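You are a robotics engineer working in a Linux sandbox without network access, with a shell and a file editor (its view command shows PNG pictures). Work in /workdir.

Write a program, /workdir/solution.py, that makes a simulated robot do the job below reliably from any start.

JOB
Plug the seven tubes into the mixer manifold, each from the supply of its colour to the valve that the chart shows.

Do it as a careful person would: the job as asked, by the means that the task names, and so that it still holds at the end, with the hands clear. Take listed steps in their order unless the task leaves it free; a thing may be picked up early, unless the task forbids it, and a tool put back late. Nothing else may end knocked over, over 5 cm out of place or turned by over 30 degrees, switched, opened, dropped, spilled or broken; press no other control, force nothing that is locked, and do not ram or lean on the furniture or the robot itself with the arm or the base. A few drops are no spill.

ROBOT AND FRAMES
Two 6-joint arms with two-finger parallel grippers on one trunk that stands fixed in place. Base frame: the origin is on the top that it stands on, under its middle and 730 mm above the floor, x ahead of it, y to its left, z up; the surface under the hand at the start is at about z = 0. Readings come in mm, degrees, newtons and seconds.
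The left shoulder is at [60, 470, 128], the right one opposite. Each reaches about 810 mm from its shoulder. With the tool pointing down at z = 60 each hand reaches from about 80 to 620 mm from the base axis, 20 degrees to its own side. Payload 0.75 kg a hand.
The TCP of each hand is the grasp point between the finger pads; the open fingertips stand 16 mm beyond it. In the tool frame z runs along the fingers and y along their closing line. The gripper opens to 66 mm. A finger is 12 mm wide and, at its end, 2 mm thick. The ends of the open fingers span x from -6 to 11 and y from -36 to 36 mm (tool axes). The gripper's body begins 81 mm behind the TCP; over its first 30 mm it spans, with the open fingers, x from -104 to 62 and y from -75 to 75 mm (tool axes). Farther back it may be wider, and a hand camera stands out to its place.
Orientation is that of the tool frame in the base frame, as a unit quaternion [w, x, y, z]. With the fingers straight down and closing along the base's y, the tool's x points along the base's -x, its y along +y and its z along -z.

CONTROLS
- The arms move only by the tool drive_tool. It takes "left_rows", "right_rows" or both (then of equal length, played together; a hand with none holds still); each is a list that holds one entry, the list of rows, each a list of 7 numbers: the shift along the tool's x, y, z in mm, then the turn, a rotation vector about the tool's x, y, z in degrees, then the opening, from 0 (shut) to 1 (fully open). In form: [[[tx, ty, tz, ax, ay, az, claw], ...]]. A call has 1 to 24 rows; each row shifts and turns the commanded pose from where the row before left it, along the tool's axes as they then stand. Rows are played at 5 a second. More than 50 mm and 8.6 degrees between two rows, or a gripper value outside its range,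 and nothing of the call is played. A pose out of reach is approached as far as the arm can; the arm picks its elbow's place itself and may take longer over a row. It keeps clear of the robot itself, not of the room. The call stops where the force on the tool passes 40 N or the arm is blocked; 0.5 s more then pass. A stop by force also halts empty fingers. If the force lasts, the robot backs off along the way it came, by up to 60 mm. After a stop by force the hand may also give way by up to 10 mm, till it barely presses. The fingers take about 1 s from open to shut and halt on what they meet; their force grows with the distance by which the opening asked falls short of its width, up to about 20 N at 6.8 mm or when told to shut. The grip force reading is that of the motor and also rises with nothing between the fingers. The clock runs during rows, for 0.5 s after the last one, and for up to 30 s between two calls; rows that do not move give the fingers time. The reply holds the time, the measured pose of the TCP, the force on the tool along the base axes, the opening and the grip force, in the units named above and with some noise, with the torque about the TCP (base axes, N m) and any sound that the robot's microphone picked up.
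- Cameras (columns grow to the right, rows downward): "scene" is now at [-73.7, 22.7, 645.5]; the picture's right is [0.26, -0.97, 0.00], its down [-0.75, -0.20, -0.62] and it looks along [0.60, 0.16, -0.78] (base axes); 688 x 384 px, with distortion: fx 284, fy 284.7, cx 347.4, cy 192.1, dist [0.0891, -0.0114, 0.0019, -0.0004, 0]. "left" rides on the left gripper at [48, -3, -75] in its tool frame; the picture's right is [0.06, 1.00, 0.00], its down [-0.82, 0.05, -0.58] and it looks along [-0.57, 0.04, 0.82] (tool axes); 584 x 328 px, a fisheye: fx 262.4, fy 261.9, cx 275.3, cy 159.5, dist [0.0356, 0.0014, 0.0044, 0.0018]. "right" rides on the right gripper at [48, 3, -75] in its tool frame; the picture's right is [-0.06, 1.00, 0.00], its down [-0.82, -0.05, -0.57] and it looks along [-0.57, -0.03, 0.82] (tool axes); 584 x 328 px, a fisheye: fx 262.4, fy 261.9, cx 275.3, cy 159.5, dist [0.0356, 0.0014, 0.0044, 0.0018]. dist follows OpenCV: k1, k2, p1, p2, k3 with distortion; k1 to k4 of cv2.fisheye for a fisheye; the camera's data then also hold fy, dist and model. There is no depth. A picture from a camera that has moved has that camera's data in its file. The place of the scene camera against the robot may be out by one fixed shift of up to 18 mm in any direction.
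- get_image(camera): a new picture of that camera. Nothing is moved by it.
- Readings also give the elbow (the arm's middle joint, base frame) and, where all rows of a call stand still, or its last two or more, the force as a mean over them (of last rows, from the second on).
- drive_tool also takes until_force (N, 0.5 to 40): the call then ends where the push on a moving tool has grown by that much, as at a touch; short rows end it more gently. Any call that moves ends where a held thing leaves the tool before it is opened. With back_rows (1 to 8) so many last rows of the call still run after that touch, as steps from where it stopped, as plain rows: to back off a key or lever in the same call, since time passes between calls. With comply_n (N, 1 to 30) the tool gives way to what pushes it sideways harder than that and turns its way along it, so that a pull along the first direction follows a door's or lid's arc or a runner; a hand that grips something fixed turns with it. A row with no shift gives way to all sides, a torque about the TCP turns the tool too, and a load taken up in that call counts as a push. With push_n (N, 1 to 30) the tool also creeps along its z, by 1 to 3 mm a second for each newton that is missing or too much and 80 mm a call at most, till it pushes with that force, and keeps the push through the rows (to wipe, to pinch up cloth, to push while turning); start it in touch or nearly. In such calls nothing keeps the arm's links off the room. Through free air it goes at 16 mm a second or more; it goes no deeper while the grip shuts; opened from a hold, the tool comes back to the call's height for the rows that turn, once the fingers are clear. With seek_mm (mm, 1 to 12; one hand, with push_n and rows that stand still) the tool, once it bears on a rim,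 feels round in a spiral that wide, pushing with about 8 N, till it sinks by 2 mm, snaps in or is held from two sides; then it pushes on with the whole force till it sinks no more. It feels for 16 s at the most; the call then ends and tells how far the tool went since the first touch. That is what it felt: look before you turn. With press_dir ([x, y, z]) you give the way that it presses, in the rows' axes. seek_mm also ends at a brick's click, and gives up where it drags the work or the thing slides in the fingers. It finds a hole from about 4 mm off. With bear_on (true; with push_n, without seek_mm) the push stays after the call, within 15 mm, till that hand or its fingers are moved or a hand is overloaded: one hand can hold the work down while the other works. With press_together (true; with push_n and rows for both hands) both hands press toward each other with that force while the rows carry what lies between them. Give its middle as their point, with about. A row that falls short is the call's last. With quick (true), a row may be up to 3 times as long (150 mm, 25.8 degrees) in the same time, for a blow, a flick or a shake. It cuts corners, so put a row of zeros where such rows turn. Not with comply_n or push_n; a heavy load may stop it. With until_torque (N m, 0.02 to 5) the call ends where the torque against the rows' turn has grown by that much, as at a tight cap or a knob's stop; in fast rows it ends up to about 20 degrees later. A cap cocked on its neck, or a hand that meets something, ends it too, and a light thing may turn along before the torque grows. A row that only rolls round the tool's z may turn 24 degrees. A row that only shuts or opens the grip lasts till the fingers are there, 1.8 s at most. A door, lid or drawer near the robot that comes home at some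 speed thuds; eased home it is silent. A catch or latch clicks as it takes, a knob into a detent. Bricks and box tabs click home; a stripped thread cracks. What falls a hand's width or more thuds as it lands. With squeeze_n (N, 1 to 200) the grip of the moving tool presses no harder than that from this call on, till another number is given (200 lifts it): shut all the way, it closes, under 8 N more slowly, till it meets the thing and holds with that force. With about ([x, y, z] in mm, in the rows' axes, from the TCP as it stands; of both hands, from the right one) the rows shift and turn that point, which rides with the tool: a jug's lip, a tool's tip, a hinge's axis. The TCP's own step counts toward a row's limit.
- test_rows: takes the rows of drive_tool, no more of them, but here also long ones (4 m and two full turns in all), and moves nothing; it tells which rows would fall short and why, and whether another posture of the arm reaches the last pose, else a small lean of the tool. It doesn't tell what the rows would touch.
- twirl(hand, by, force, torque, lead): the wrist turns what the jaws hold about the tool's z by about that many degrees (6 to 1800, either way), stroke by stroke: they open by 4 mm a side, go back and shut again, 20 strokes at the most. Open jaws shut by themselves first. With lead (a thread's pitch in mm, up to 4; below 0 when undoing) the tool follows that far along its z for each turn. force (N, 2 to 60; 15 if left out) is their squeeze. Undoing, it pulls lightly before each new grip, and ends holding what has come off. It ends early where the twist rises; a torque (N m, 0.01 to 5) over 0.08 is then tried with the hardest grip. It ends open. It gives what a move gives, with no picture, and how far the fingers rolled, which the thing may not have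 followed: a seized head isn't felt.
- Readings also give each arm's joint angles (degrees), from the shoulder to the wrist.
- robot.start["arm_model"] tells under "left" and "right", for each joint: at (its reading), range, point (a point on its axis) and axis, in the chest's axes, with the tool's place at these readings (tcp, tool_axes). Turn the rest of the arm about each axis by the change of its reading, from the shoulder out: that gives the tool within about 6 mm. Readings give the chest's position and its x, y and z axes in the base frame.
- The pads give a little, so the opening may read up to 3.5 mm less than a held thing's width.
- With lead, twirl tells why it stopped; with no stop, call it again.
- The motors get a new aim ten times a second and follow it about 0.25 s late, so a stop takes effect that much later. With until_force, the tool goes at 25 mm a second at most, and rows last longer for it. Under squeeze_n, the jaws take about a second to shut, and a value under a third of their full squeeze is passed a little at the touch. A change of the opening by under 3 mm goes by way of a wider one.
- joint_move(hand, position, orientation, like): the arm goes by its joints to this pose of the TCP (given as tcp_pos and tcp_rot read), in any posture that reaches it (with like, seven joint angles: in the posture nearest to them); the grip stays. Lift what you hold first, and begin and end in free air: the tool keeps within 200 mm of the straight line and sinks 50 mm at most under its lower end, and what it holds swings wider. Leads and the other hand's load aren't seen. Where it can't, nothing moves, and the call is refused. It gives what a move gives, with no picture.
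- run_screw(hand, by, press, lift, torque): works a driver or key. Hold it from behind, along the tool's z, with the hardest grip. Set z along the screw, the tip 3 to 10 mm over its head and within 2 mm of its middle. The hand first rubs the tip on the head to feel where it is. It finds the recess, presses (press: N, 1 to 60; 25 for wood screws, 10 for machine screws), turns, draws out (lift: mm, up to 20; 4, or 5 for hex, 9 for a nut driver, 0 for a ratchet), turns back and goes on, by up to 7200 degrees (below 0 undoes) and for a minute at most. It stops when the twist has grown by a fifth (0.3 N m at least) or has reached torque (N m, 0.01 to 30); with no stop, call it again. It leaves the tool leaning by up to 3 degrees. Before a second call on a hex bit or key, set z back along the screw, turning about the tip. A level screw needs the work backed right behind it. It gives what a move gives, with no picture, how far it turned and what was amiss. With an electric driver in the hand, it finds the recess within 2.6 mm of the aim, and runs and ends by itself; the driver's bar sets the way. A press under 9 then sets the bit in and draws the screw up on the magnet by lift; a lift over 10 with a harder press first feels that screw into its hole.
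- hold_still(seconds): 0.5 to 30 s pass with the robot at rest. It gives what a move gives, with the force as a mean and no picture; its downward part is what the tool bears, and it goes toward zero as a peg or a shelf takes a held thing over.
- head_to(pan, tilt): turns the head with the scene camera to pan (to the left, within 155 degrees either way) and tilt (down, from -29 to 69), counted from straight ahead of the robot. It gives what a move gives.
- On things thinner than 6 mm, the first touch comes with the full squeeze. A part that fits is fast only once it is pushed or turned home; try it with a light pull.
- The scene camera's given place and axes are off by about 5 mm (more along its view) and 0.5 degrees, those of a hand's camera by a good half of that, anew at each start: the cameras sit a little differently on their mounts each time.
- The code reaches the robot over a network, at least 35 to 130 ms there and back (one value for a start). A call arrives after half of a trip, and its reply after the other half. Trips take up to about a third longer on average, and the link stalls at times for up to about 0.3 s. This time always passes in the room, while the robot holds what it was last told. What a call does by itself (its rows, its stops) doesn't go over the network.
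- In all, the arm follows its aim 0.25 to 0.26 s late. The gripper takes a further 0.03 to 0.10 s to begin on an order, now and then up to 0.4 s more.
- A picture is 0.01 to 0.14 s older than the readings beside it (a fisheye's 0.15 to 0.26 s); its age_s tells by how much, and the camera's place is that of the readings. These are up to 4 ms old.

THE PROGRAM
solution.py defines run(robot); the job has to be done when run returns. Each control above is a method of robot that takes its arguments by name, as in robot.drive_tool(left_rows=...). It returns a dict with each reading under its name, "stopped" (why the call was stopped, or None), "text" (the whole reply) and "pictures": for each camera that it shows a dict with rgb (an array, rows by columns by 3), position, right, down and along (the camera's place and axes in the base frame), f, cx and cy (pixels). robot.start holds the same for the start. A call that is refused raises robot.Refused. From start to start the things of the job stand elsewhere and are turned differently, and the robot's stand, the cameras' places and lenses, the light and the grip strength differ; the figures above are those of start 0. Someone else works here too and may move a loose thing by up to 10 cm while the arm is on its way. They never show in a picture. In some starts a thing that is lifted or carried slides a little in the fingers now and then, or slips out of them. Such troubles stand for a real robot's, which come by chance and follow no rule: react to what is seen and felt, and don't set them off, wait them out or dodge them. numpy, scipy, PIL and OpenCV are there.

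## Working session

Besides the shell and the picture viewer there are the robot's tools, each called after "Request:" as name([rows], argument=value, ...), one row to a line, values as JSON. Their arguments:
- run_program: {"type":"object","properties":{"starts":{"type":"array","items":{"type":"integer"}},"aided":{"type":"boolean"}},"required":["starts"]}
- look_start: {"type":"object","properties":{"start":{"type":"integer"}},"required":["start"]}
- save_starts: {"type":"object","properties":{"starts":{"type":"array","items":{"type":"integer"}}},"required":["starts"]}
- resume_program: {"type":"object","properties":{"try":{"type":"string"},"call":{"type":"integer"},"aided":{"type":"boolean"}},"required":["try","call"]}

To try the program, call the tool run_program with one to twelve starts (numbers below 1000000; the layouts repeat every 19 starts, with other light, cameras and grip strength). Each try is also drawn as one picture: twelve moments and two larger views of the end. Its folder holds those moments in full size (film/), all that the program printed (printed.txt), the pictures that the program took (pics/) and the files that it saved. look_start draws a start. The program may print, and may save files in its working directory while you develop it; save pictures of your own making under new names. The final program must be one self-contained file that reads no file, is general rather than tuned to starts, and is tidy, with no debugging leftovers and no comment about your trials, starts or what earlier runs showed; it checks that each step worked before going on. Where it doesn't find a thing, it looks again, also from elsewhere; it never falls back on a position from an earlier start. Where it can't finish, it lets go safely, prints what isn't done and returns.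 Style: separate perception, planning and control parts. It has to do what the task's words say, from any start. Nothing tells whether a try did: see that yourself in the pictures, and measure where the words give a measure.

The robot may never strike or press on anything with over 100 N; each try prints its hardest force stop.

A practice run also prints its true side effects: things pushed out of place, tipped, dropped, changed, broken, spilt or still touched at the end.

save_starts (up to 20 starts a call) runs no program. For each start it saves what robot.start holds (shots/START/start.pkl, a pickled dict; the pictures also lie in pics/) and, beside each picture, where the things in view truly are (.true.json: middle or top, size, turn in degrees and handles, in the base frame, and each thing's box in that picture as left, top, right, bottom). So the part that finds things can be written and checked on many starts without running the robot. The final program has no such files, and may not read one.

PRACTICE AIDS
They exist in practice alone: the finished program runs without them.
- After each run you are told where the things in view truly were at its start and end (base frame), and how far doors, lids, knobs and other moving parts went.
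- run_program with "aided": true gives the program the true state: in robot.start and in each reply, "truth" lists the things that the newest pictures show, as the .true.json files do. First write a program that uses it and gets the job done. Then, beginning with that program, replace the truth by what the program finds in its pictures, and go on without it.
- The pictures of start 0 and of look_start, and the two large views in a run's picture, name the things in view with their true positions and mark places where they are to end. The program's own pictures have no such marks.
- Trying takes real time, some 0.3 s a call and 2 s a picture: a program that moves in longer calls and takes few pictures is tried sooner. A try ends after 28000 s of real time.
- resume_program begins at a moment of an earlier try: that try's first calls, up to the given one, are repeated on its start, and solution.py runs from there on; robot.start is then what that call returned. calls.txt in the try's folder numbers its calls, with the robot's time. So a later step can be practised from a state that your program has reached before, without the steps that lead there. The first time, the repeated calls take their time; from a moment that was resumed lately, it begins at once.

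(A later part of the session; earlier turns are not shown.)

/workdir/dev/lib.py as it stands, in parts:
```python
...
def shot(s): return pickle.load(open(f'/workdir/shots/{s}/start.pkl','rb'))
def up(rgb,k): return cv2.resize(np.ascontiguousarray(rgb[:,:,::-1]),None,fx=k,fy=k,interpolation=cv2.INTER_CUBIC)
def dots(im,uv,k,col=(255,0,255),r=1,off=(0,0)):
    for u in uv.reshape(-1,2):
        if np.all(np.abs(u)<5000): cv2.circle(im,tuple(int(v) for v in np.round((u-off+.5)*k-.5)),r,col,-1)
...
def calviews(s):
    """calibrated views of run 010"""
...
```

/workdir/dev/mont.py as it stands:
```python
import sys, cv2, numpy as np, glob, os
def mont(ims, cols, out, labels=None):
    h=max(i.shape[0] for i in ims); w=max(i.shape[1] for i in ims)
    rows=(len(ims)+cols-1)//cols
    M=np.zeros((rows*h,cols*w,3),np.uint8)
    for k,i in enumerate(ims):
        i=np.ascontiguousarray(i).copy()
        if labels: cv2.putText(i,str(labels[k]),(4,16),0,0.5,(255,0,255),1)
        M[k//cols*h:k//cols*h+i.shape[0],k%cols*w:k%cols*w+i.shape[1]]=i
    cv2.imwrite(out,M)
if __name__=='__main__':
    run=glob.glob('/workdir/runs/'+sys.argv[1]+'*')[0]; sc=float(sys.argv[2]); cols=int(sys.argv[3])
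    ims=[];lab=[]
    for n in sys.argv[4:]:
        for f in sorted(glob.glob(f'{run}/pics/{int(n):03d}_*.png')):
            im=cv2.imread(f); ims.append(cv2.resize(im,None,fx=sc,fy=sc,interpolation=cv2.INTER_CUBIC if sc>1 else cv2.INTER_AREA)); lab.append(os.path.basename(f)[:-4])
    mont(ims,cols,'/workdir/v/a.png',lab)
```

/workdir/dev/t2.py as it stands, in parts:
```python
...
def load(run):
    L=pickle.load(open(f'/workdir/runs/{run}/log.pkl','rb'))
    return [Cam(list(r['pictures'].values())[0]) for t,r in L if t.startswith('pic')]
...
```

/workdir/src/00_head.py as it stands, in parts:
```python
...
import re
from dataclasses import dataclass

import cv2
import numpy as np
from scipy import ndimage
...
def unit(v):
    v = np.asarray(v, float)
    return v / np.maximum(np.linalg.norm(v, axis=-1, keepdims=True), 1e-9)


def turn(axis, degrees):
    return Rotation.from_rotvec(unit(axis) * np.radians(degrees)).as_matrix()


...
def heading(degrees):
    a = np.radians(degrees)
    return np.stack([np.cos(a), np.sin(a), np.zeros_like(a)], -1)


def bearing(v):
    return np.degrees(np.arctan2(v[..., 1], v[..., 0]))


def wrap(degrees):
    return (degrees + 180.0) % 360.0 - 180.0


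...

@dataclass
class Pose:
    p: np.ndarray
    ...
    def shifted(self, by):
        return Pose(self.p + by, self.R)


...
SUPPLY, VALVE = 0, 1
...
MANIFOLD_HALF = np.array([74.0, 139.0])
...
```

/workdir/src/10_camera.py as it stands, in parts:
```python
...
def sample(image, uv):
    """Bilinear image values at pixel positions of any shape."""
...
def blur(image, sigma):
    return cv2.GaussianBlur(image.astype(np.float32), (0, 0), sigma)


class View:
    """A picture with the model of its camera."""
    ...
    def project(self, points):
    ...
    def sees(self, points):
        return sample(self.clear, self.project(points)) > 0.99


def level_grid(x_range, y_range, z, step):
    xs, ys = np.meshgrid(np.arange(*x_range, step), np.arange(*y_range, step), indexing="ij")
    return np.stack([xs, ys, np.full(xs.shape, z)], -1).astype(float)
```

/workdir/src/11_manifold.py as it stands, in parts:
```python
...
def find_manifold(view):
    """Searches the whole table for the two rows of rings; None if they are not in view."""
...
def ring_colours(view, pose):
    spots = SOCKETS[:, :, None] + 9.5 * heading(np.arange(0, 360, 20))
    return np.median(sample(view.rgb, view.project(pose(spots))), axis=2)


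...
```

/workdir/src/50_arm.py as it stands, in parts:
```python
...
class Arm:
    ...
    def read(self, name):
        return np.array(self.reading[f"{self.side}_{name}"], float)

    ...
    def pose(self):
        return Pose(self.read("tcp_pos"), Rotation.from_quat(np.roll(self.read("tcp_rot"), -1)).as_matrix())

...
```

View /workdir/v/a.png

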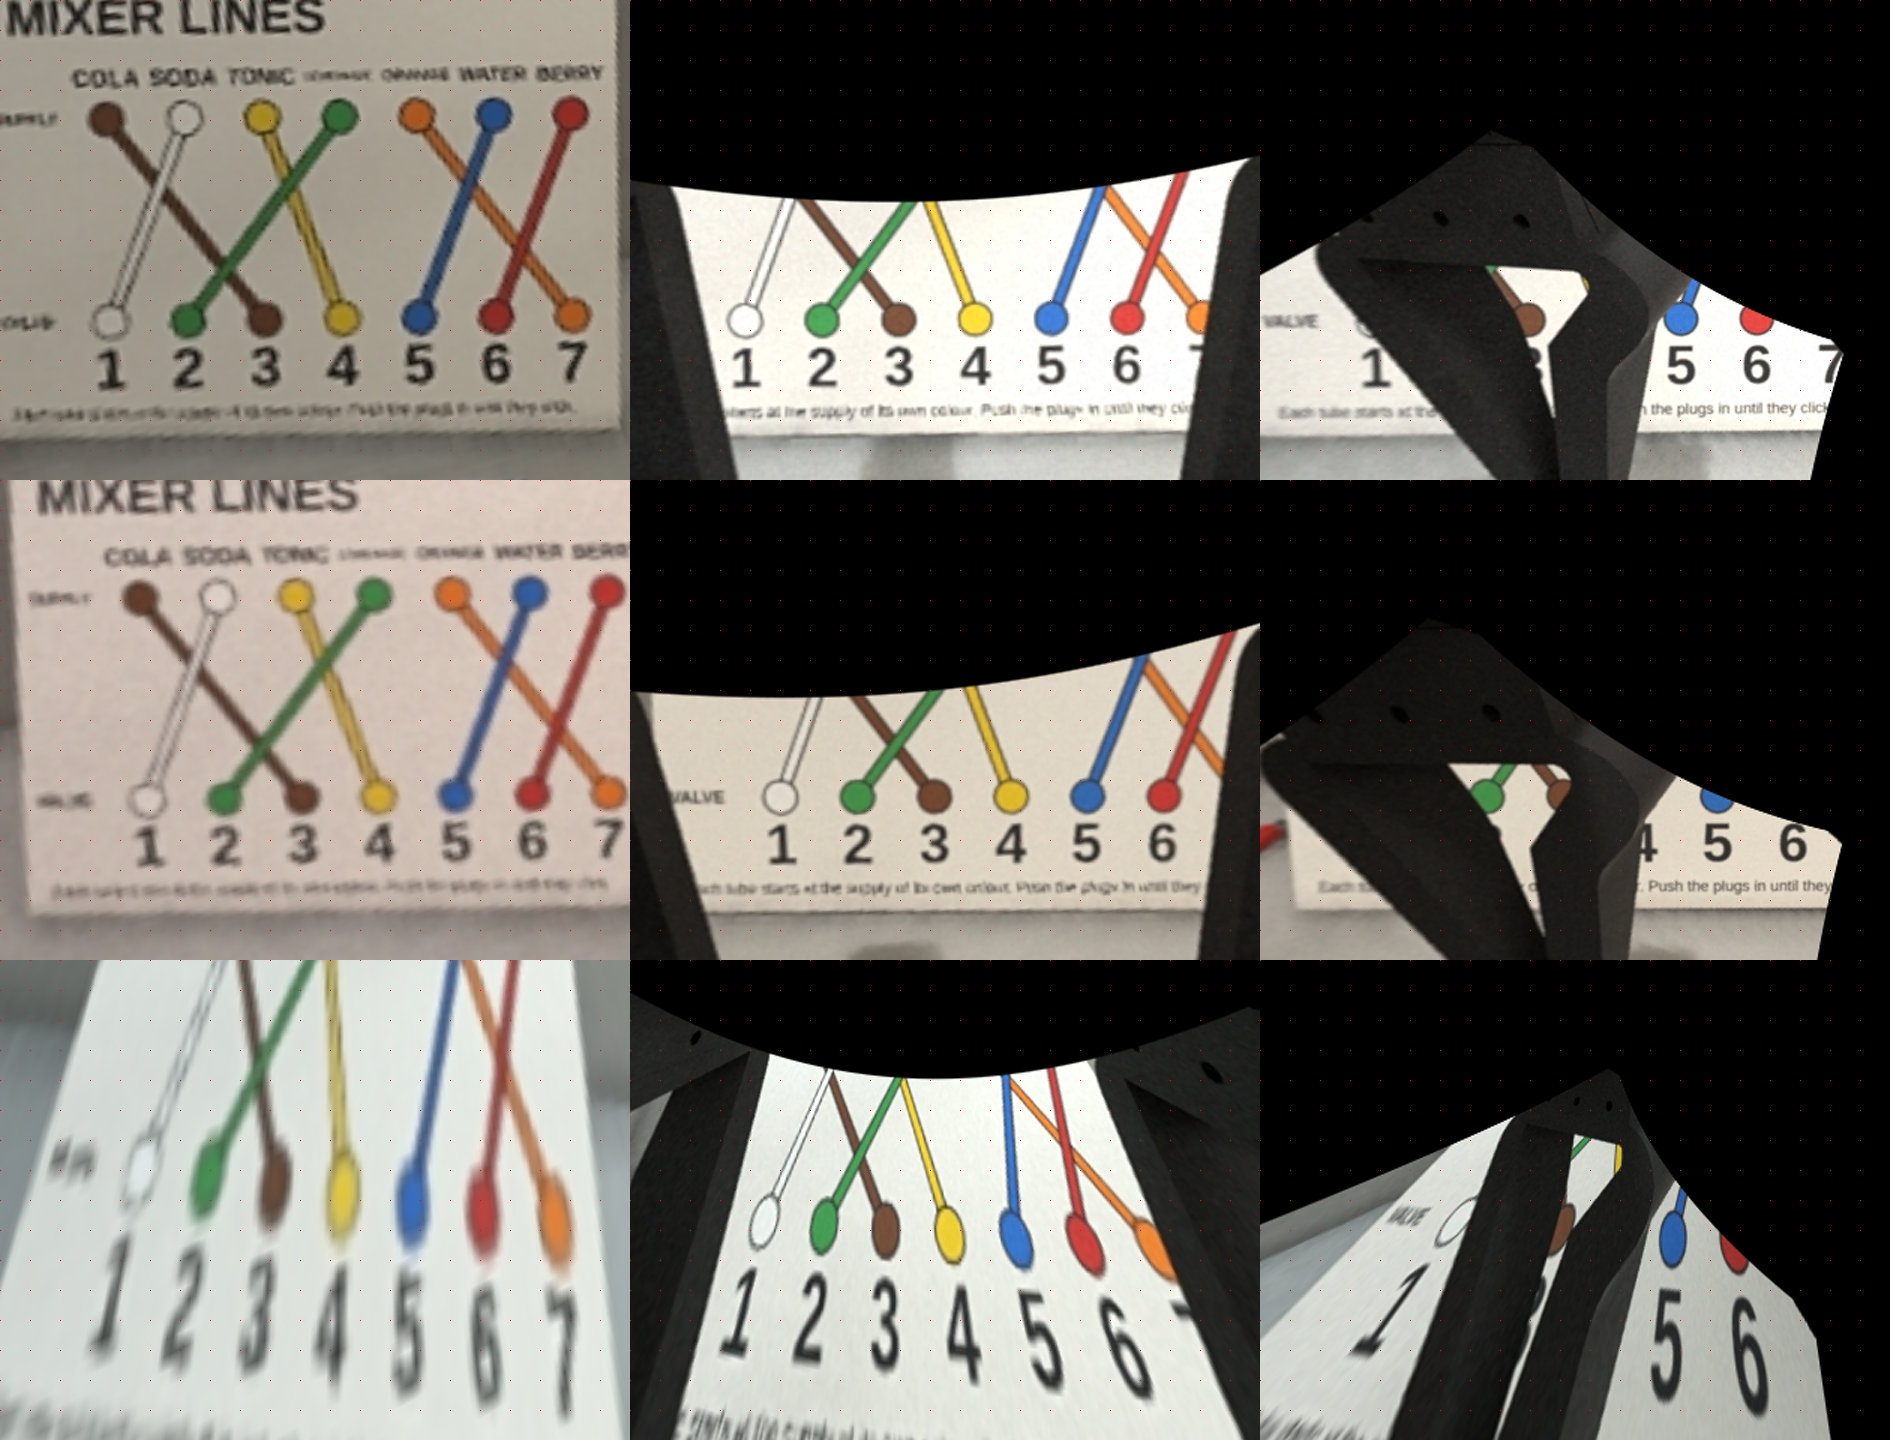

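```bash
cd /workdir; cat > dev/t9.py <<'E'
exec(open('/workdir/dev/lib.py').read())
D={}; crops={}
for s in (0,1,2,3,5,6,7,8):
    M,sc,V=calviews(s)
    T={(t['name'],tuple(t['centre'])) for v in V+[sc] for t in v.truth if 'plug' in t['name']}
    for v in V:
        rgb=blur(v.rgb,0.7); px=rgb[v.clear>0]; m=(px.min(1)>50)&(px.max(1)<245); g=np.median(px[m]/px[m].mean(1,keepdims=True),0); b=(rgb/g).astype(np.float32)
        hsv=cv2.cvtColor(b,cv2.COLOR_RGB2HSV)
        for n,c in T:
            c=np.array(c); d=np.linalg.norm(c-v.pose.p)
            if d<260 and v.sees(c+8*heading(np.arange(0,360,45))).all():
                uv=v.project(c+np.random.randn(30,3)*2); ring=np.median(sample(hsv[...,2],v.project(c+30*heading(np.arange(0,360,10)))))
                h=hsv[np.round(uv[:,1]).astype(int),np.round(uv[:,0]).astype(int)].copy(); h[:,0]=wrap(h[:,0]-60)+60
                D.setdefault(n,[]).append(np.c_[h,h[:,2]/ring])
                if d<215: crops.setdefault(n,[]).append(up(cv2.getRectSubPix(v.rgb,(70,70),tuple(v.project(c))),2))
    print(s,g,np.median(px[m]))
ims=[]
for n,d in D.items():
    d=np.concatenate(d); print(n,len(d),np.percentile(d,[3,15,50,85,97],axis=0).T.round(2).tolist())
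    c=crops.get(n,[]); c=c[::max(1,len(c)//13)][:13]; ims+=c+[np.zeros((140,140,3),np.uint8)]*(13-len(c))
mont(ims,13,'v/a.png')
E
python3 dev/t9.py
```

```text
0 [1.01 1.01 0.98] 140.39066
1 [1.1  1.02 0.88] 125.086624
2 [0.98 1.02 0.99] 102.523
3 [1.05 1.02 0.93] 127.3518
5 [1.05 1.01 0.94] 159.7264
6 [1.02 1.02 0.96] 113.65732
7 [1.   1.01 0.99] 95.36359
8 [1.02 1.01 0.97] 157.50809
brown plug 570 [[6.29, 17.85, 20.79, 21.83, 25.42], [0.05, 0.31, 0.51, 0.58, 0.61], [31.65, 62.53, 88.6, 110.11, 121.69], [0.4, 0.57, 0.74, 1.37, 2.01]]
green plug 450 [[-98.09, 112.75, 127.11, 130.23, 196.73], [0.01, 0.03, 0.36, 0.52, 0.56], [90.0, 107.67, 140.05, 170.54, 220.03], [0.58, 0.73, 0.95, 1.28, 1.83]]
white plug 120 [[-64.68, 34.99, 44.3, 165.38, 219.93], [0.0, 0.0, 0.02, 0.07, 0.08], [62.1, 97.34, 139.8, 206.35, 225.45], [0.43, 0.63, 0.87, 1.21, 1.33]]
yellow plug 180 [[18.1, 44.58, 47.4, 48.69, 233.78], [0.01, 0.03, 0.7, 0.83, 0.86], [58.02, 80.65, 140.5, 186.43, 244.62], [0.61, 0.74, 1.1, 1.47, 1.65]]
orange plug 270 [[15.12, 20.6, 23.77, 25.84, 40.59], [0.02, 0.08, 0.76, 0.86, 0.89], [47.65, 86.76, 146.29, 188.83, 220.38], [0.79, 0.93, 1.67, 1.92, 2.12]]
```

View /workdir/v/a.png

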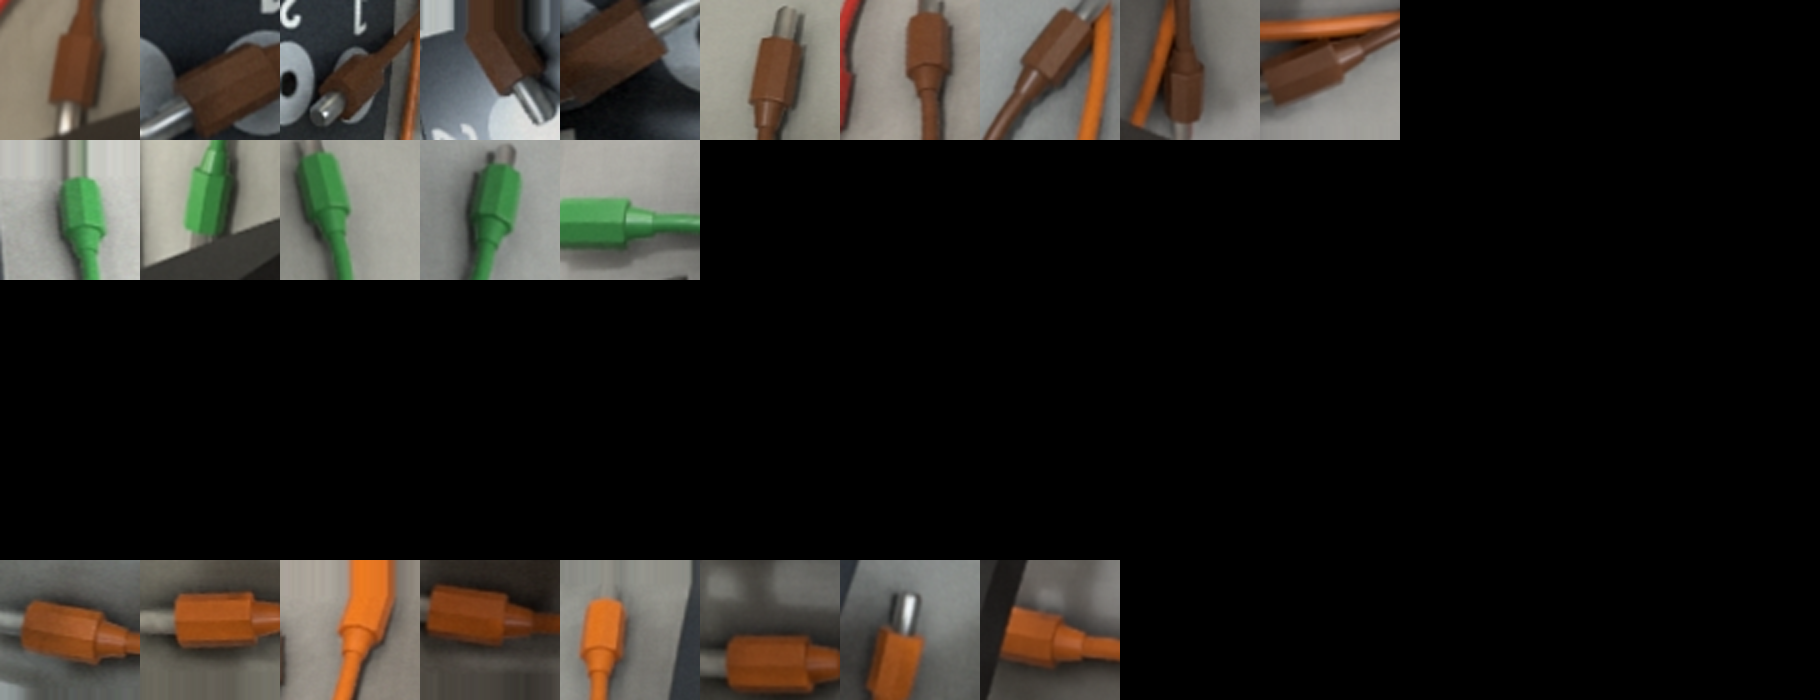

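```bash
cd /workdir; cat >> src/00_head.py <<'E'

# Chart frame: origin on the table under the fourth disc, x up the sheet.
DISCS = np.array([[[x, 51.0 * (3 - i), 0.0] for i in range(7)] for x in (221.0, 86.0)])
CHART_SLOPE, CHART_LENGTH, CHART_SIDES = 59.0, 310.0, (-186.0, 233.0)

# Colours relative to the grey of the table.
PAINTS = {"brown": (0.63, 0.39, 0.27), "white": (1.27, 1.27, 1.25), "yellow": (1.25, 1.03, 0.22),
          "green": (0.40, 0.92, 0.48), "orange": (1.30, 0.65, 0.20), "blue": (0.28, 0.58, 1.10),
          "red": (1.15, 0.28, 0.26)}
COLOURS = list(PAINTS)

# A plug's frame: origin in the middle of its eight-sided body, z toward the pin, y across flats.
BODY_HALF, BODY_RADIUS, PIN_TIP, SLEEVE_END = 11.0, 7.5, 25.0, -19.0
TUBE_RADIUS, PLUG_SPACING = 3.0, 238.0
E
python3 - <<'E'
s=open('/workdir/src/00_head.py').read()
s=s.replace("from dataclasses import dataclass\n","from dataclasses import dataclass\nfrom functools import cached_property\nfrom itertools import product\n")
s=s.replace('''@dataclass
class Pose''','''def ramp(value, zero, one):
    return np.clip((value - zero) / (one - zero), 0, 1)


def length(v):
    return np.linalg.norm(v, axis=-1)


def level(v, z=0.0):
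    return np.asarray(v, float) * [1, 1, 0] + z * Z


@dataclass
class Pose''')
open('/workdir/src/00_head.py','w').write(s)
s=open('/workdir/src/10_camera.py').read()
s=s.replace('''> 0.99


def level_grid''','''> 0.99

    def at(self, image, points):
        return sample(image, self.project(points))

    @cached_property
    def balanced(self):
        """The picture without its colour cast, scaled so that the table nearby is about 1."""
        rgb = blur(self.rgb, 0.6)
        pixels = rgb[(self.clear > 0) & (rgb.min(-1) > 40) & (rgb.max(-1) < 250)]
        rgb /= np.median(pixels / pixels.mean(-1, keepdims=True), axis=0)
        value = rgb.max(-1)
        typical = np.percentile(value[self.clear > 0], 75)
        table = (np.ptp(rgb, axis=-1) < 0.12 * value) & (value > 0.55 * typical) & (self.clear > 0)
        light = (blur(value * table, 14) + 0.02 * typical) / (blur(table, 14) + 0.02)
        return (rgb / light[..., None]).astype(np.float32)

    @cached_property
    def tints(self):
        """For each colour, a picture of how much each pixel looks like it (0 to 1)."""
        hue, saturation, value = cv2.split(cv2.cvtColor(self.balanced, cv2.COLOR_RGB2HSV))
        chroma = saturation * value
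        strength = ramp(saturation, 0.08, 0.45) * ramp(chroma, 0.04, 0.12)
        spans = {"red": (-15, 9), "orange": (14, 32), "yellow": (40, 60), "green": (100, 160), "blue": (200, 235)}
        tints = {name: strength * ramp(np.abs(wrap(hue - (a + b) / 2)), (b - a) / 2 + 6, (b - a) / 2)
                 for name, (a, b) in spans.items()}
        vivid = np.maximum(ramp(saturation, 0.63, 0.72) * ramp(chroma, 0.2, 0.35),
                           ramp(value + 0.7 * chroma, 1.0, 1.2))
        vivid = cv2.dilate(blur(vivid * (tints["orange"] > 0.3), 0.6), np.ones((5, 5)))
        tints["brown"], tints["orange"] = tints["orange"] * (1 - vivid), tints["orange"] * vivid
        tints["blue"] *= ramp(chroma, 0.13, 0.25)
        around = cv2.medianBlur(np.uint8(np.minimum(value, 2.5) * 100), 51 if self.fisheye else 15) / 100
        tints["white"] = np.float32(ramp(value / np.maximum(around, 0.6), 1.02, 1.22) * ramp(saturation, 0.2, 0.1))
        return tints


def level_grid''')
open('/workdir/src/10_camera.py','w').write(s)
E
cat > src/12_chart.py <<'E'


# ---- The chart ----

def name_colours(samples):
    """Gives each of seven colour samples a different one of the seven names."""
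    logs = [np.log(np.array(c) + 0.15) for c in (samples, list(PAINTS.values()))]
    seen, known = (c - c.mean(0) for c in logs)
    return [COLOURS[i] for i in linear_sum_assignment(length(seen[:, None] - known) ** 2)[1]]


def read_chart(view):
    """The chart's pose and the colours that end at valves 1 to 7; None if it is not in view."""
    paper = blur(view.balanced.min(-1), 1.0)
    beside = np.array([[0, 0, 0], [0, 25.5, 0], [0, -25.5, 0]])

    def best(feet, yaws):
        found = []
        for yaw in yaws:
            R = turn(Z, yaw) @ turn(Y, -CHART_SLOPE)
            values = view.at(paper, feet[:, None, None, None] + (DISCS[:, :, None] + beside) @ R.T)
            marks = np.clip(values[..., 1:].min(-1) - values[..., 0], -0.1, 0.8) + 0.3 * ramp(values[..., 1:].min(-1), 0.6, 0.9)
            scores = marks.sum((1, 2))
            found.append((scores.max(), yaw, Pose(feet[scores.argmax()], R)))
        return max(found, key=lambda entry: entry[0])

    _, yaw, pose = best(level_grid((250, 800), (-250, 550), 0, 8).reshape(-1, 3), range(-36, 37, 4))
    return pose
E
cat > src/13_tubes.py <<'E'


# ---- Loose tubes ----

@dataclass
class Tube:
    """Points every 2 mm from plug to plug, and how well each was seen."""
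    colour: str
    points: np.ndarray
    seen: np.ndarray

    def direction(self, i):
        return unit(self.points[min(i + 7, len(self.points) - 1)] - self.points[max(i - 7, 0)])

    @property
    def frame(self):
        a, b = self.points[[0, -1]]
        return Pose(level(self.points.mean(0)), turn(Z, bearing(b - a)))


def straightest_run(points, weights):
    """The frame of the tube-long strip that holds the most of these table points."""
    best, frame = 0.0, None
    for angle in range(-90, 90, 3):
        R = turn(Z, angle)
        local = (points @ R)[:, :2]
        corner = local.min(0) - 12
        cells = np.round((local - corner) / 4).astype(int)
        found = np.zeros(cells.max(0) + 4)
        np.maximum.at(found, tuple(cells.T), weights)
        found = ndimage.maximum_filter1d(found, 5, axis=1) + 0.2 * found
        runs = ndimage.uniform_filter1d(found, 65, axis=0, mode="constant")
        if runs.max() > best:
            middle = corner + 4 * np.array(np.unravel_index(runs.argmax(), runs.shape))
            best, frame = runs.max(), Pose(R @ np.append(middle, 0), R)
    return frame


def trace_tube(views, colour, frame, open_table):
    """Follows a tube near the x axis of frame; two views or more also give its height."""
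    heights = np.arange(3, 52, 2.0) if len(views) > 1 else [5.0]
    cells = frame(np.stack(np.meshgrid(np.arange(-200, 201, 2.0), np.arange(-45, 46, 1.0), heights,
                                       indexing="ij"), -1))

    def evidence(points):
        seen = np.array([view.sees(points) for view in views])
        tint = np.array([view.at(blur(view.tints[colour], 1.5 if view.fisheye else 0.6), points) for view in views])
        return np.where(seen, tint, 1).min(0) * np.sqrt(seen.mean(0)) * open_table(points)

    gains = evidence(cells) - 0.002 * cells[..., 2]
    bend = -np.hypot(*np.meshgrid([0.1, 0, 0.1], [0.06, 0, 0.06]))
    for i in range(1, len(gains)):
        gains[i] += ndimage.grey_dilation(gains[i - 1], structure=bend, mode="nearest")
    places = np.stack(np.indices(gains.shape[1:]), -1)
    path, cost = [], 0
    for gain, slab in zip(gains[::-1], cells[::-1]):
        place = np.unravel_index((gain - cost).argmax(), gain.shape)
        path.append(slab[place])
        jump = np.abs(places - place)
        cost = length(jump * [0.06, 0.1]) + 1e3 * (jump.max(-1) > 1)
    path = ndimage.gaussian_filter1d(np.array(path[::-1]), 3, axis=0, mode="nearest")
    along = np.append(0, np.cumsum(length(np.diff(path, axis=0))))
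    path = np.column_stack([np.interp(np.arange(0, along[-1], 2.0), along, c) for c in path.T])

    seen = evidence(path)
    broad = np.minimum(*(evidence(path + side * frame.R[:, 1]) for side in (-4.5, 4.5)))
    count = int(PLUG_SPACING / 2)
    total = np.append(0, np.cumsum(np.minimum(seen, 0.5)))
    plugs = ndimage.uniform_filter1d(broad, 11)
    first = max(range(6, len(path) - count - 7),
                key=lambda i: total[i + count + 6] - total[i - 5] + 8 * (plugs[i] + plugs[i + count]))
    part = slice(first, first + count + 1)
    return Tube(colour, path[part], seen[part]) if np.mean(seen[part] > 0.2) > 0.2 else None


def find_tube(view, colour, open_table):
    grid = level_grid((20, 740), (-330, 630), 5.0, 2.0).reshape(-1, 3)
    tint = view.at(view.tints[colour], grid) * view.sees(grid)
    grid, tint = grid[tint > 0.15], tint[tint > 0.15]
    free = open_table(grid)
    if free.sum() < 30:
        return None
    return trace_tube([view], colour, straightest_run(grid[free], np.minimum(tint[free], 0.7)), open_table)
E
cat > dev/t10.py <<'E'
exec(open('/workdir/dev/lib.py').read())
import time
ims=[]
for s in range(20):
    v=View(shot(s)['pictures']['scene']); t=time.time(); P=read_chart(v)
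    print(s,P.p,bearing(P.R[:,0]).round(),[''.join(c[0] if c!='brown' else 'n' for c in name_colours(r)) for r in v.at(v.balanced,P(DISCS))],round(time.time()-t,1))
    if s in(1,4,7,11,12,14,17,18):
        g=level_grid((60,700),(-330,640),5,2)[::-1,::-1]
        a=sum(v.tints[c][...,None]*np.array(PAINTS[c]) for c in COLOURS).astype(np.float32)
        ims+=[np.uint8(np.clip(v.at(i,g)[...,::-1]*180,0,255)) for i in(v.balanced,a)]
mont(ims,4,'v/a.png')
E
python3 dev/t10.py
```

```text
0 [554. 166.   0.] 0.0 ['nwygobr', 'wgnybro'] 0.9
1 [562. 158.   0.] 0.0 ['nwygobr', 'wgnybro'] 0.9
2 [570. 166.   0.] 0.0 ['nwygobr', 'wgnybro'] 0.9
3 [562. 230.   0.] 0.0 ['nwygobr', 'wgoybrn'] 1.0
4 [546. 150.   0.] 0.0 ['nwygobr', 'wgnybro'] 0.9
5 [466. 142.   0.] 0.0 ['nwygobr', 'wgnybro'] 0.9
6 [562. 174.   0.] 0.0 ['nwygobr', 'wgnybro'] 0.8
7 [562. 150.   0.] 0.0 ['nwygobr', 'wgnybro'] 0.8
8 [506. 174.   0.] 0.0 ['nwygobr', 'wgnybro'] 1.0
9 [554. 166.   0.] 4.0 ['nwygobr', 'wgnybro'] 0.8
10 [514. 166.   0.] 0.0 ['nwygobr', 'wgnybro'] 0.8
11 [546. 158.   0.] 0.0 ['nwygobr', 'wgnybro'] 0.8
12 [562. 238.   0.] 0.0 ['ynwogrb', 'owgrybn'] 1.0
13 [570. 222.   0.] 0.0 ['nwygobr', 'wgnybro'] 1.1
14 [554. 166.   0.] 0.0 ['nwygobr', 'wgnybro'] 1.1
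15 [562. 174.   0.] 0.0 ['nwygobr', 'wgnybro'] 1.0
16 [554. 206.   0.] 0.0 ['ynwogrb', 'ywgrobn'] 1.1
17 [578. 150.   0.] 0.0 ['nwygobr', 'wgnybro'] 1.1
18 [586. 174.   0.] 0.0 ['nwygobr', 'wgnybro'] 1.1
19 [570. 158.   0.] 4.0 ['nwygobr', 'wgnybro'] 1.1
```

View /workdir/v/a.png

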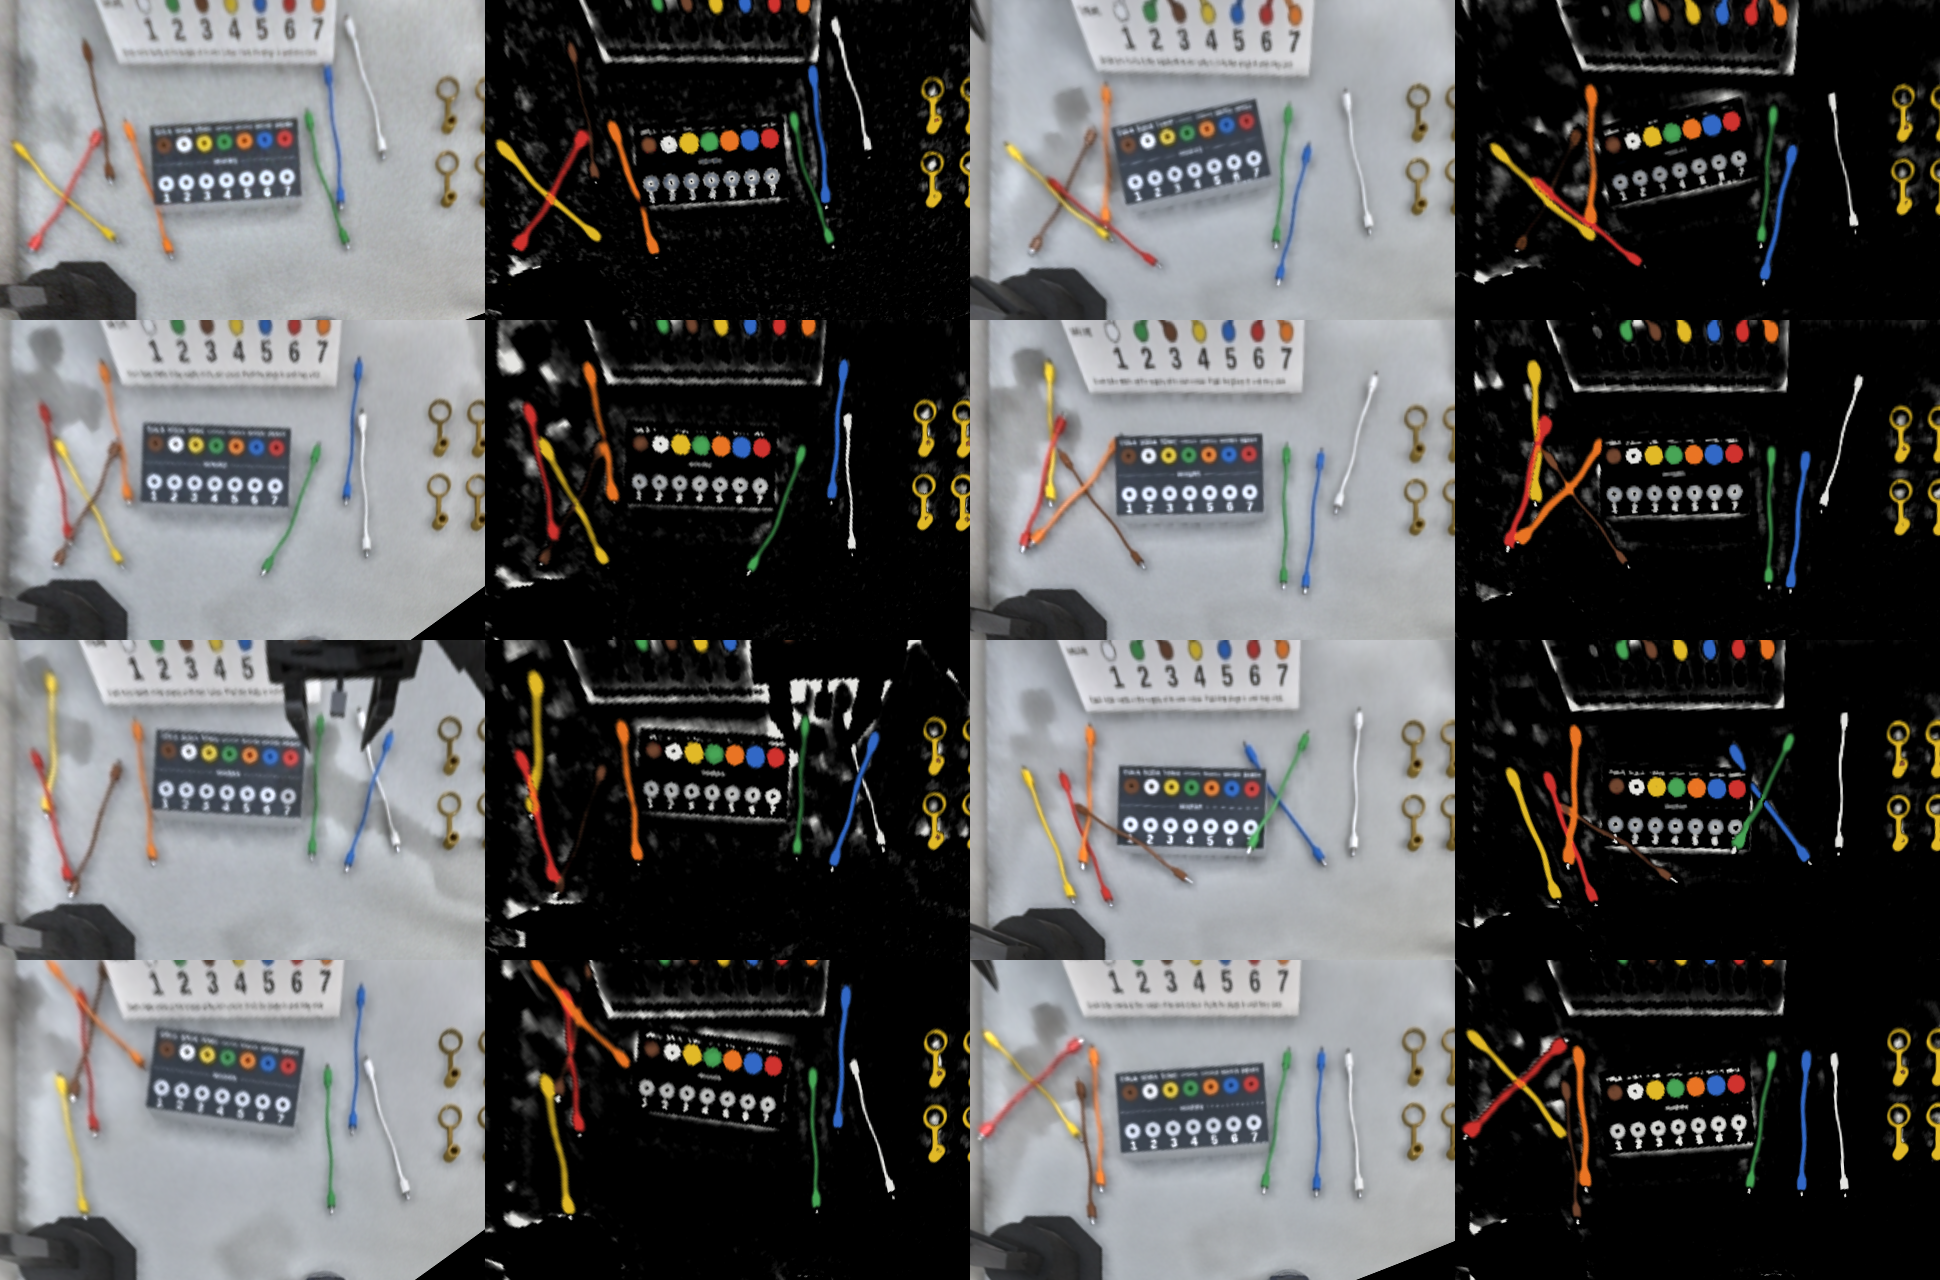

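```bash
cd /workdir; python3 - <<'E'
s=open('/workdir/src/10_camera.py').read()
a=s.index("        strength = ramp(saturation"); b=s.index("        return tints")
s=s[:a]+'''        spans = {"red": (-15, 9), "orange": (14, 32), "yellow": (40, 60), "green": (100, 160), "blue": (200, 235)}
        tints = {name: ramp(np.abs(wrap(hue - (a + b) / 2)), (b - a) / 2 + 6, (b - a) / 2)
                 * ramp(saturation, 0.06, 0.45) * ramp(chroma, 0.04, 0.1) for name, (a, b) in spans.items()}
        tints["blue"] *= ramp(chroma, 0.13, 0.25)

        # Brown has the hue of orange and brass that of yellow; both are duller.
        vivid = ramp(value + 0.7 * chroma, 1.0, 1.2)
        if self.fisheye:
            vivid = np.maximum(vivid, ramp(saturation, 0.63, 0.72) * ramp(chroma, 0.2, 0.35))
        orange, yellow = (cv2.dilate(blur(vivid * (tints[name] > 0.3), 0.6), np.ones((5, 5)))
                          for name in ("orange", "yellow"))
        tints["brown"] = np.minimum(tints["orange"] * (1.2 if self.fisheye else 3), 1) * (1 - orange)
        tints["orange"] *= orange
        tints["yellow"] *= 0.2 + 0.8 * yellow

        around = cv2.morphologyEx(blur(value, 1), cv2.MORPH_OPEN, np.ones((41, 41) if self.fisheye else (9, 9)))
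        tints["white"] = ramp(value - np.maximum(around, 0.95), 0.06, 0.25) * ramp(saturation, 0.2, 0.1)
'''+s[b:]
open('/workdir/src/10_camera.py','w').write(s)
s=open('/workdir/src/12_chart.py').read()
a=s.index("            marks = np.clip")
s=s[:a]+'''            blank = values[..., 1:].min(-1)
            scores = (np.clip(blank - values[..., 0], -0.1, 0.8) + 0.3 * ramp(blank, 0.6, 0.9)).sum((1, 2))
            found.append((scores.max(), yaw, Pose(feet[scores.argmax()], R)))
        return max(found, key=lambda entry: entry[0])

    _, yaw, pose = best(level_grid((250, 800), (-250, 550), 0, 8).reshape(-1, 3), range(-36, 37, 4))
    score, _, pose = best(pose.p + level_grid((-10, 11), (-10, 11), 0, 2).reshape(-1, 3), range(yaw - 4, yaw + 5))
    spots = pose(DISCS[VALVE])
    valves = name_colours(view.at(view.balanced, spots))
    legible = all(view.at(view.tints[colour], spot) > 0.3 for colour, spot in zip(valves, spots) if colour != "white")
    return (pose, valves) if legible and score > 10 else None
'''
open('/workdir/src/12_chart.py','w').write(s)
s=open('/workdir/src/13_tubes.py').read()
s=s.replace('''def trace_tube(views, colour, frame, open_table):''','''def tube_tint(view, colour, manifold, chart):
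    """The colour's picture without what is printed on the chart and the manifold."""
    def rectangle(pose, xs, ys):
        corners = [(xs[i], ys[j], 0) for i, j in ((0, 0), (0, 1), (1, 1), (1, 0), (0, 0))]
        return pose(np.concatenate([np.linspace(a, b, 12) for a, b in zip(corners, corners[1:])]))

    margin = 4 if view.fisheye else 14
    outlines = [rectangle(chart, (8 - margin, CHART_LENGTH), np.add(CHART_SIDES, (-margin, margin)))]
    if colour == "white":
        outlines.append(rectangle(manifold, *np.outer(MANIFOLD_HALF + margin, (-1, 1))))
    tint = view.tints[colour].copy()
    for outline in outlines:
        cv2.fillPoly(tint, [np.clip(view.project(outline), -1e4, 1e4).astype(np.int32)], 0)
    return blur(tint, 1.5 if view.fisheye else 0.5)


def trace_tube(views, colour, frame, manifold, chart):''')
s=s.replace('''    def evidence(points):''','''    tints = [tube_tint(view, colour, manifold, chart) for view in views]

    def evidence(points):''').replace('''-1))

    tints = [''','''-1))
    tints = [''')
s=s.replace("view.at(blur(view.tints[colour], 1.5 if view.fisheye else 0.6), points) for view in views","view.at(tint, points) for view, tint in zip(views, tints)").replace(" * open_table(points)","")
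a=s.index("def find_tube")
s=s[:a]+'''def find_tube(view, colour, manifold, chart):
    grid = level_grid((-20, 780), (-420, 630), 5.0, 2.0).reshape(-1, 3)
    tint = view.at(tube_tint(view, colour, manifold, chart) * view.clear, grid)
    marked = tint > 0.15
    if marked.sum() < 30:
        return None
    return trace_tube([view], colour, straightest_run(grid[marked], tint[marked]), manifold, chart)
'''
open('/workdir/src/13_tubes.py','w').write(s)
E
cat > dev/t10.py <<'E'
exec(open('/workdir/dev/lib.py').read())
import time
ims=[]
def err(T,truth):
    P=np.array([t['centre'] for t in truth if t['name']==T.colour+' plug'])
    if len(P)<2: return '-'
    e=T.points[[0,-1]]; d=min((e-P,e[::-1]-P),key=lambda d:length(d).sum())@T.frame.R
    return '%d/%d'%(abs(d[:,0]).max(),abs(d[:,1]).max())
def cases():
    for s in range(20):
        if s in(3,12,16): continue
        v=View(shot(s)['pictures']['scene']); M=find_manifold(v); dz=(32-M.p[2])*Z; v.pose.p+=dz
        yield s,v,M.shifted(dz),json.load(open(glob.glob(f'shots/{s}/pics/*scene*.true.json')[0]))['things']
    for s in (0,1,2,3,5,6,7,8):
        M,sc,V=calviews(s); yield s,sc,M,sc.truth
for s,v,M,truth in cases():
    t=time.time(); C,val=read_chart(v); T=[find_tube(v,c,M,C) for c in COLOURS]
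    print(s,C.p,bearing(C.R[:,0]).round(),''.join(c[0] for c in val),''.join(c[0] for c in name_colours(ring_colours(v,M)[0]/150)),[(x and err(x,truth)) for x in T],[x and int(100*np.mean(x.seen>.2)) for x in T],round(time.time()-t,1))
    g=level_grid((60,760),(-330,640),5,2.4)[::-1,::-1]; im=np.uint8(np.clip(v.at(v.balanced,g)[...,::-1]*180,0,255)).copy()
    for x in T:
        if x:
            uv=(g[0,0,:2]-x.points[:,:2])[:,::-1]/2.4; dots(im,uv[::4],1,(0,0,0),0); dots(im,uv[[0,-1]],1,(0,0,0),2)
    ims.append(im)
mont(ims[:20],5,'v/a.png')
E
python3 dev/t10.py
```

```text
0 [536. 162.   0.] 1.0 wgbybro bwygobr ['11/4', '7/4', '7/2', '5/2', '8/2', '-', '-'] [88, 100, 100, 100, 100, 100, 100] 1.7
1 [554. 160.   0.] 0.0 wgbybro bwygobr ['13/7', '16/13', '10/10', '11/8', '12/7', '-', '-'] [100, 100, 94, 100, 93, 100, 95] 1.5
2 [552. 160.   0.] 2.0 wgbybro bwygobr ['7/34', '18/4', '8/6', '15/3', '11/2', '-', '-'] [75, 100, 100, 100, 95, 100, 100] 1.5
4 [536. 146.   0.] -1.0 wgbybro bwygobr ['5/6', '4/10', '5/1', '4/7', '3/5', '-', '-'] [89, 100, 100, 100, 100, 100, 100] 1.4
5 [450. 134.   0.] 2.0 wgbybro bwygobr ['15/5', '15/7', '15/2', '14/3', '15/1', '-', '-'] [63, 100, 100, 100, 100, 100, 100] 1.6
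6 [546. 168.   0.] 1.0 wgbybro bwygobr ['10/8', '10/5', '10/7', '8/6', '11/7', '-', '-'] [100, 100, 92, 100, 100, 100, 97] 1.6
7 [548. 152.   0.] 0.0 wgbybro bwygobr ['11/22', '14/9', '22/6', '8/12', '20/7', '-', '-'] [80, 100, 100, 100, 99, 100, 100] 2.1
8 [500. 168.   0.] 1.0 wgbybro bwygobr ['17/5', '13/1', '15/11', '17/105', '15/9', '-', '-'] [100, 100, 100, 35, 100, 95, 100] 2.1
9 [544. 168.   0.] 1.0 wgbybro bwygobr ['10/5', '13/2', '12/9', '8/6', '9/8', '-', '-'] [100, 100, 100, 100, 100, 100, 100] 2.1
10 [506. 166.   0.] 2.0 wgbybro bwygobr ['15/8', '24/1', '15/3', '17/8', '15/2', '-', '-'] [100, 100, 100, 100, 100, 100, 100] 2.0
11 [538. 158.   0.] 1.0 wgbybro bwygobr ['4/1', '5/7', '5/3', '5/4', '8/8', '-', '-'] [88, 100, 87, 100, 100, 100, 100] 2.1
13 [546. 214.   0.] 0.0 wgbybro bwygobr ['8/7', '12/2', '9/8', '11/6', '10/7', '-', '-'] [100, 100, 100, 100, 88, 93, 100] 2.2
14 [542. 166.   0.] 1.0 wgbybro bwygobr ['7/3', '7/2', '4/4', '16/9', '3/3', '-', '-'] [95, 100, 100, 100, 100, 85, 94] 2.0
15 [546. 168.   0.] 0.0 wgbybro bwygobr ['20/12', '12/9', '7/17', '10/10', '13/14', '-', '-'] [85, 100, 100, 100, 100, 100, 91] 1.7
17 [560. 148.   0.] 0.0 wgbybro bwygobr ['20/3', '18/16', '20/10', '23/8', '15/17', '-', '-'] [55, 100, 100, 100, 100, 100, 97] 1.7
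18 [566. 168.   0.] 0.0 wgbybro bwygobr ['25/3', '27/2', '22/12', '25/7', '24/4', '-', '-'] [100, 100, 92, 100, 100, 100, 97] 1.7
19 [552. 158.   0.] 1.0 wgbybro bwygobr ['8/6', '11/9', '11/7', '13/5', '11/6', '-', '-'] [87, 100, 100, 100, 100, 100, 100] 1.7
0 [548. 160.   0.] 0.0 wgbybro bwygobr ['5/7', '8/8', '8/3', '11/6', '9/4', '-', '-'] [96, 100, 100, 100, 100, 100, 100] 1.6
1 [540. 158.   0.] 0.0 wgbybro bwygobr ['6/3', '3/9', '6/2', '10/3', '7/2', '-', '-'] [100, 100, 92, 100, 94, 100, 96] 1.6
2 [554. 166.   0.] 1.0 wgbybro bwygobr ['4/36', '16/1', '10/2', '13/2', '10/4', '-', '-'] [65, 100, 100, 100, 95, 100, 100] 1.6
3 [544. 220.   0.] 2.0 wgbybro bwygobr ['4/3', '7/9', '4/4', '8/4', '3/3', '-', '-'] [100, 100, 100, 100, 100, 100, 100] 1.6
5 [452. 136.   0.] 0.0 wgbybro bwygobr ['13/6', '13/7', '15/2', '14/3', '15/2', '-', '-'] [70, 100, 100, 100, 100, 100, 100] 1.6
6 [548. 172.   0.] 1.0 wgbybro bwygobr ['17/12', '12/10', '17/10', '12/10', '12/10', '-', '-'] [100, 100, 93, 100, 100, 100, 96] 1.7
7 [552. 140.   0.] 0.0 wgbybro bwygobr ['14/11', '13/7', '16/7', '13/1', '15/5', '-', '-'] [79, 100, 100, 100, 100, 100, 100] 1.3
8 [508. 166.   0.] 0.0 wgbybro bwygobr ['21/3', '17/6', '22/6', '13/95', '20/6', '-', '-'] [91, 100, 100, 33, 100, 96, 100] 1.5
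```

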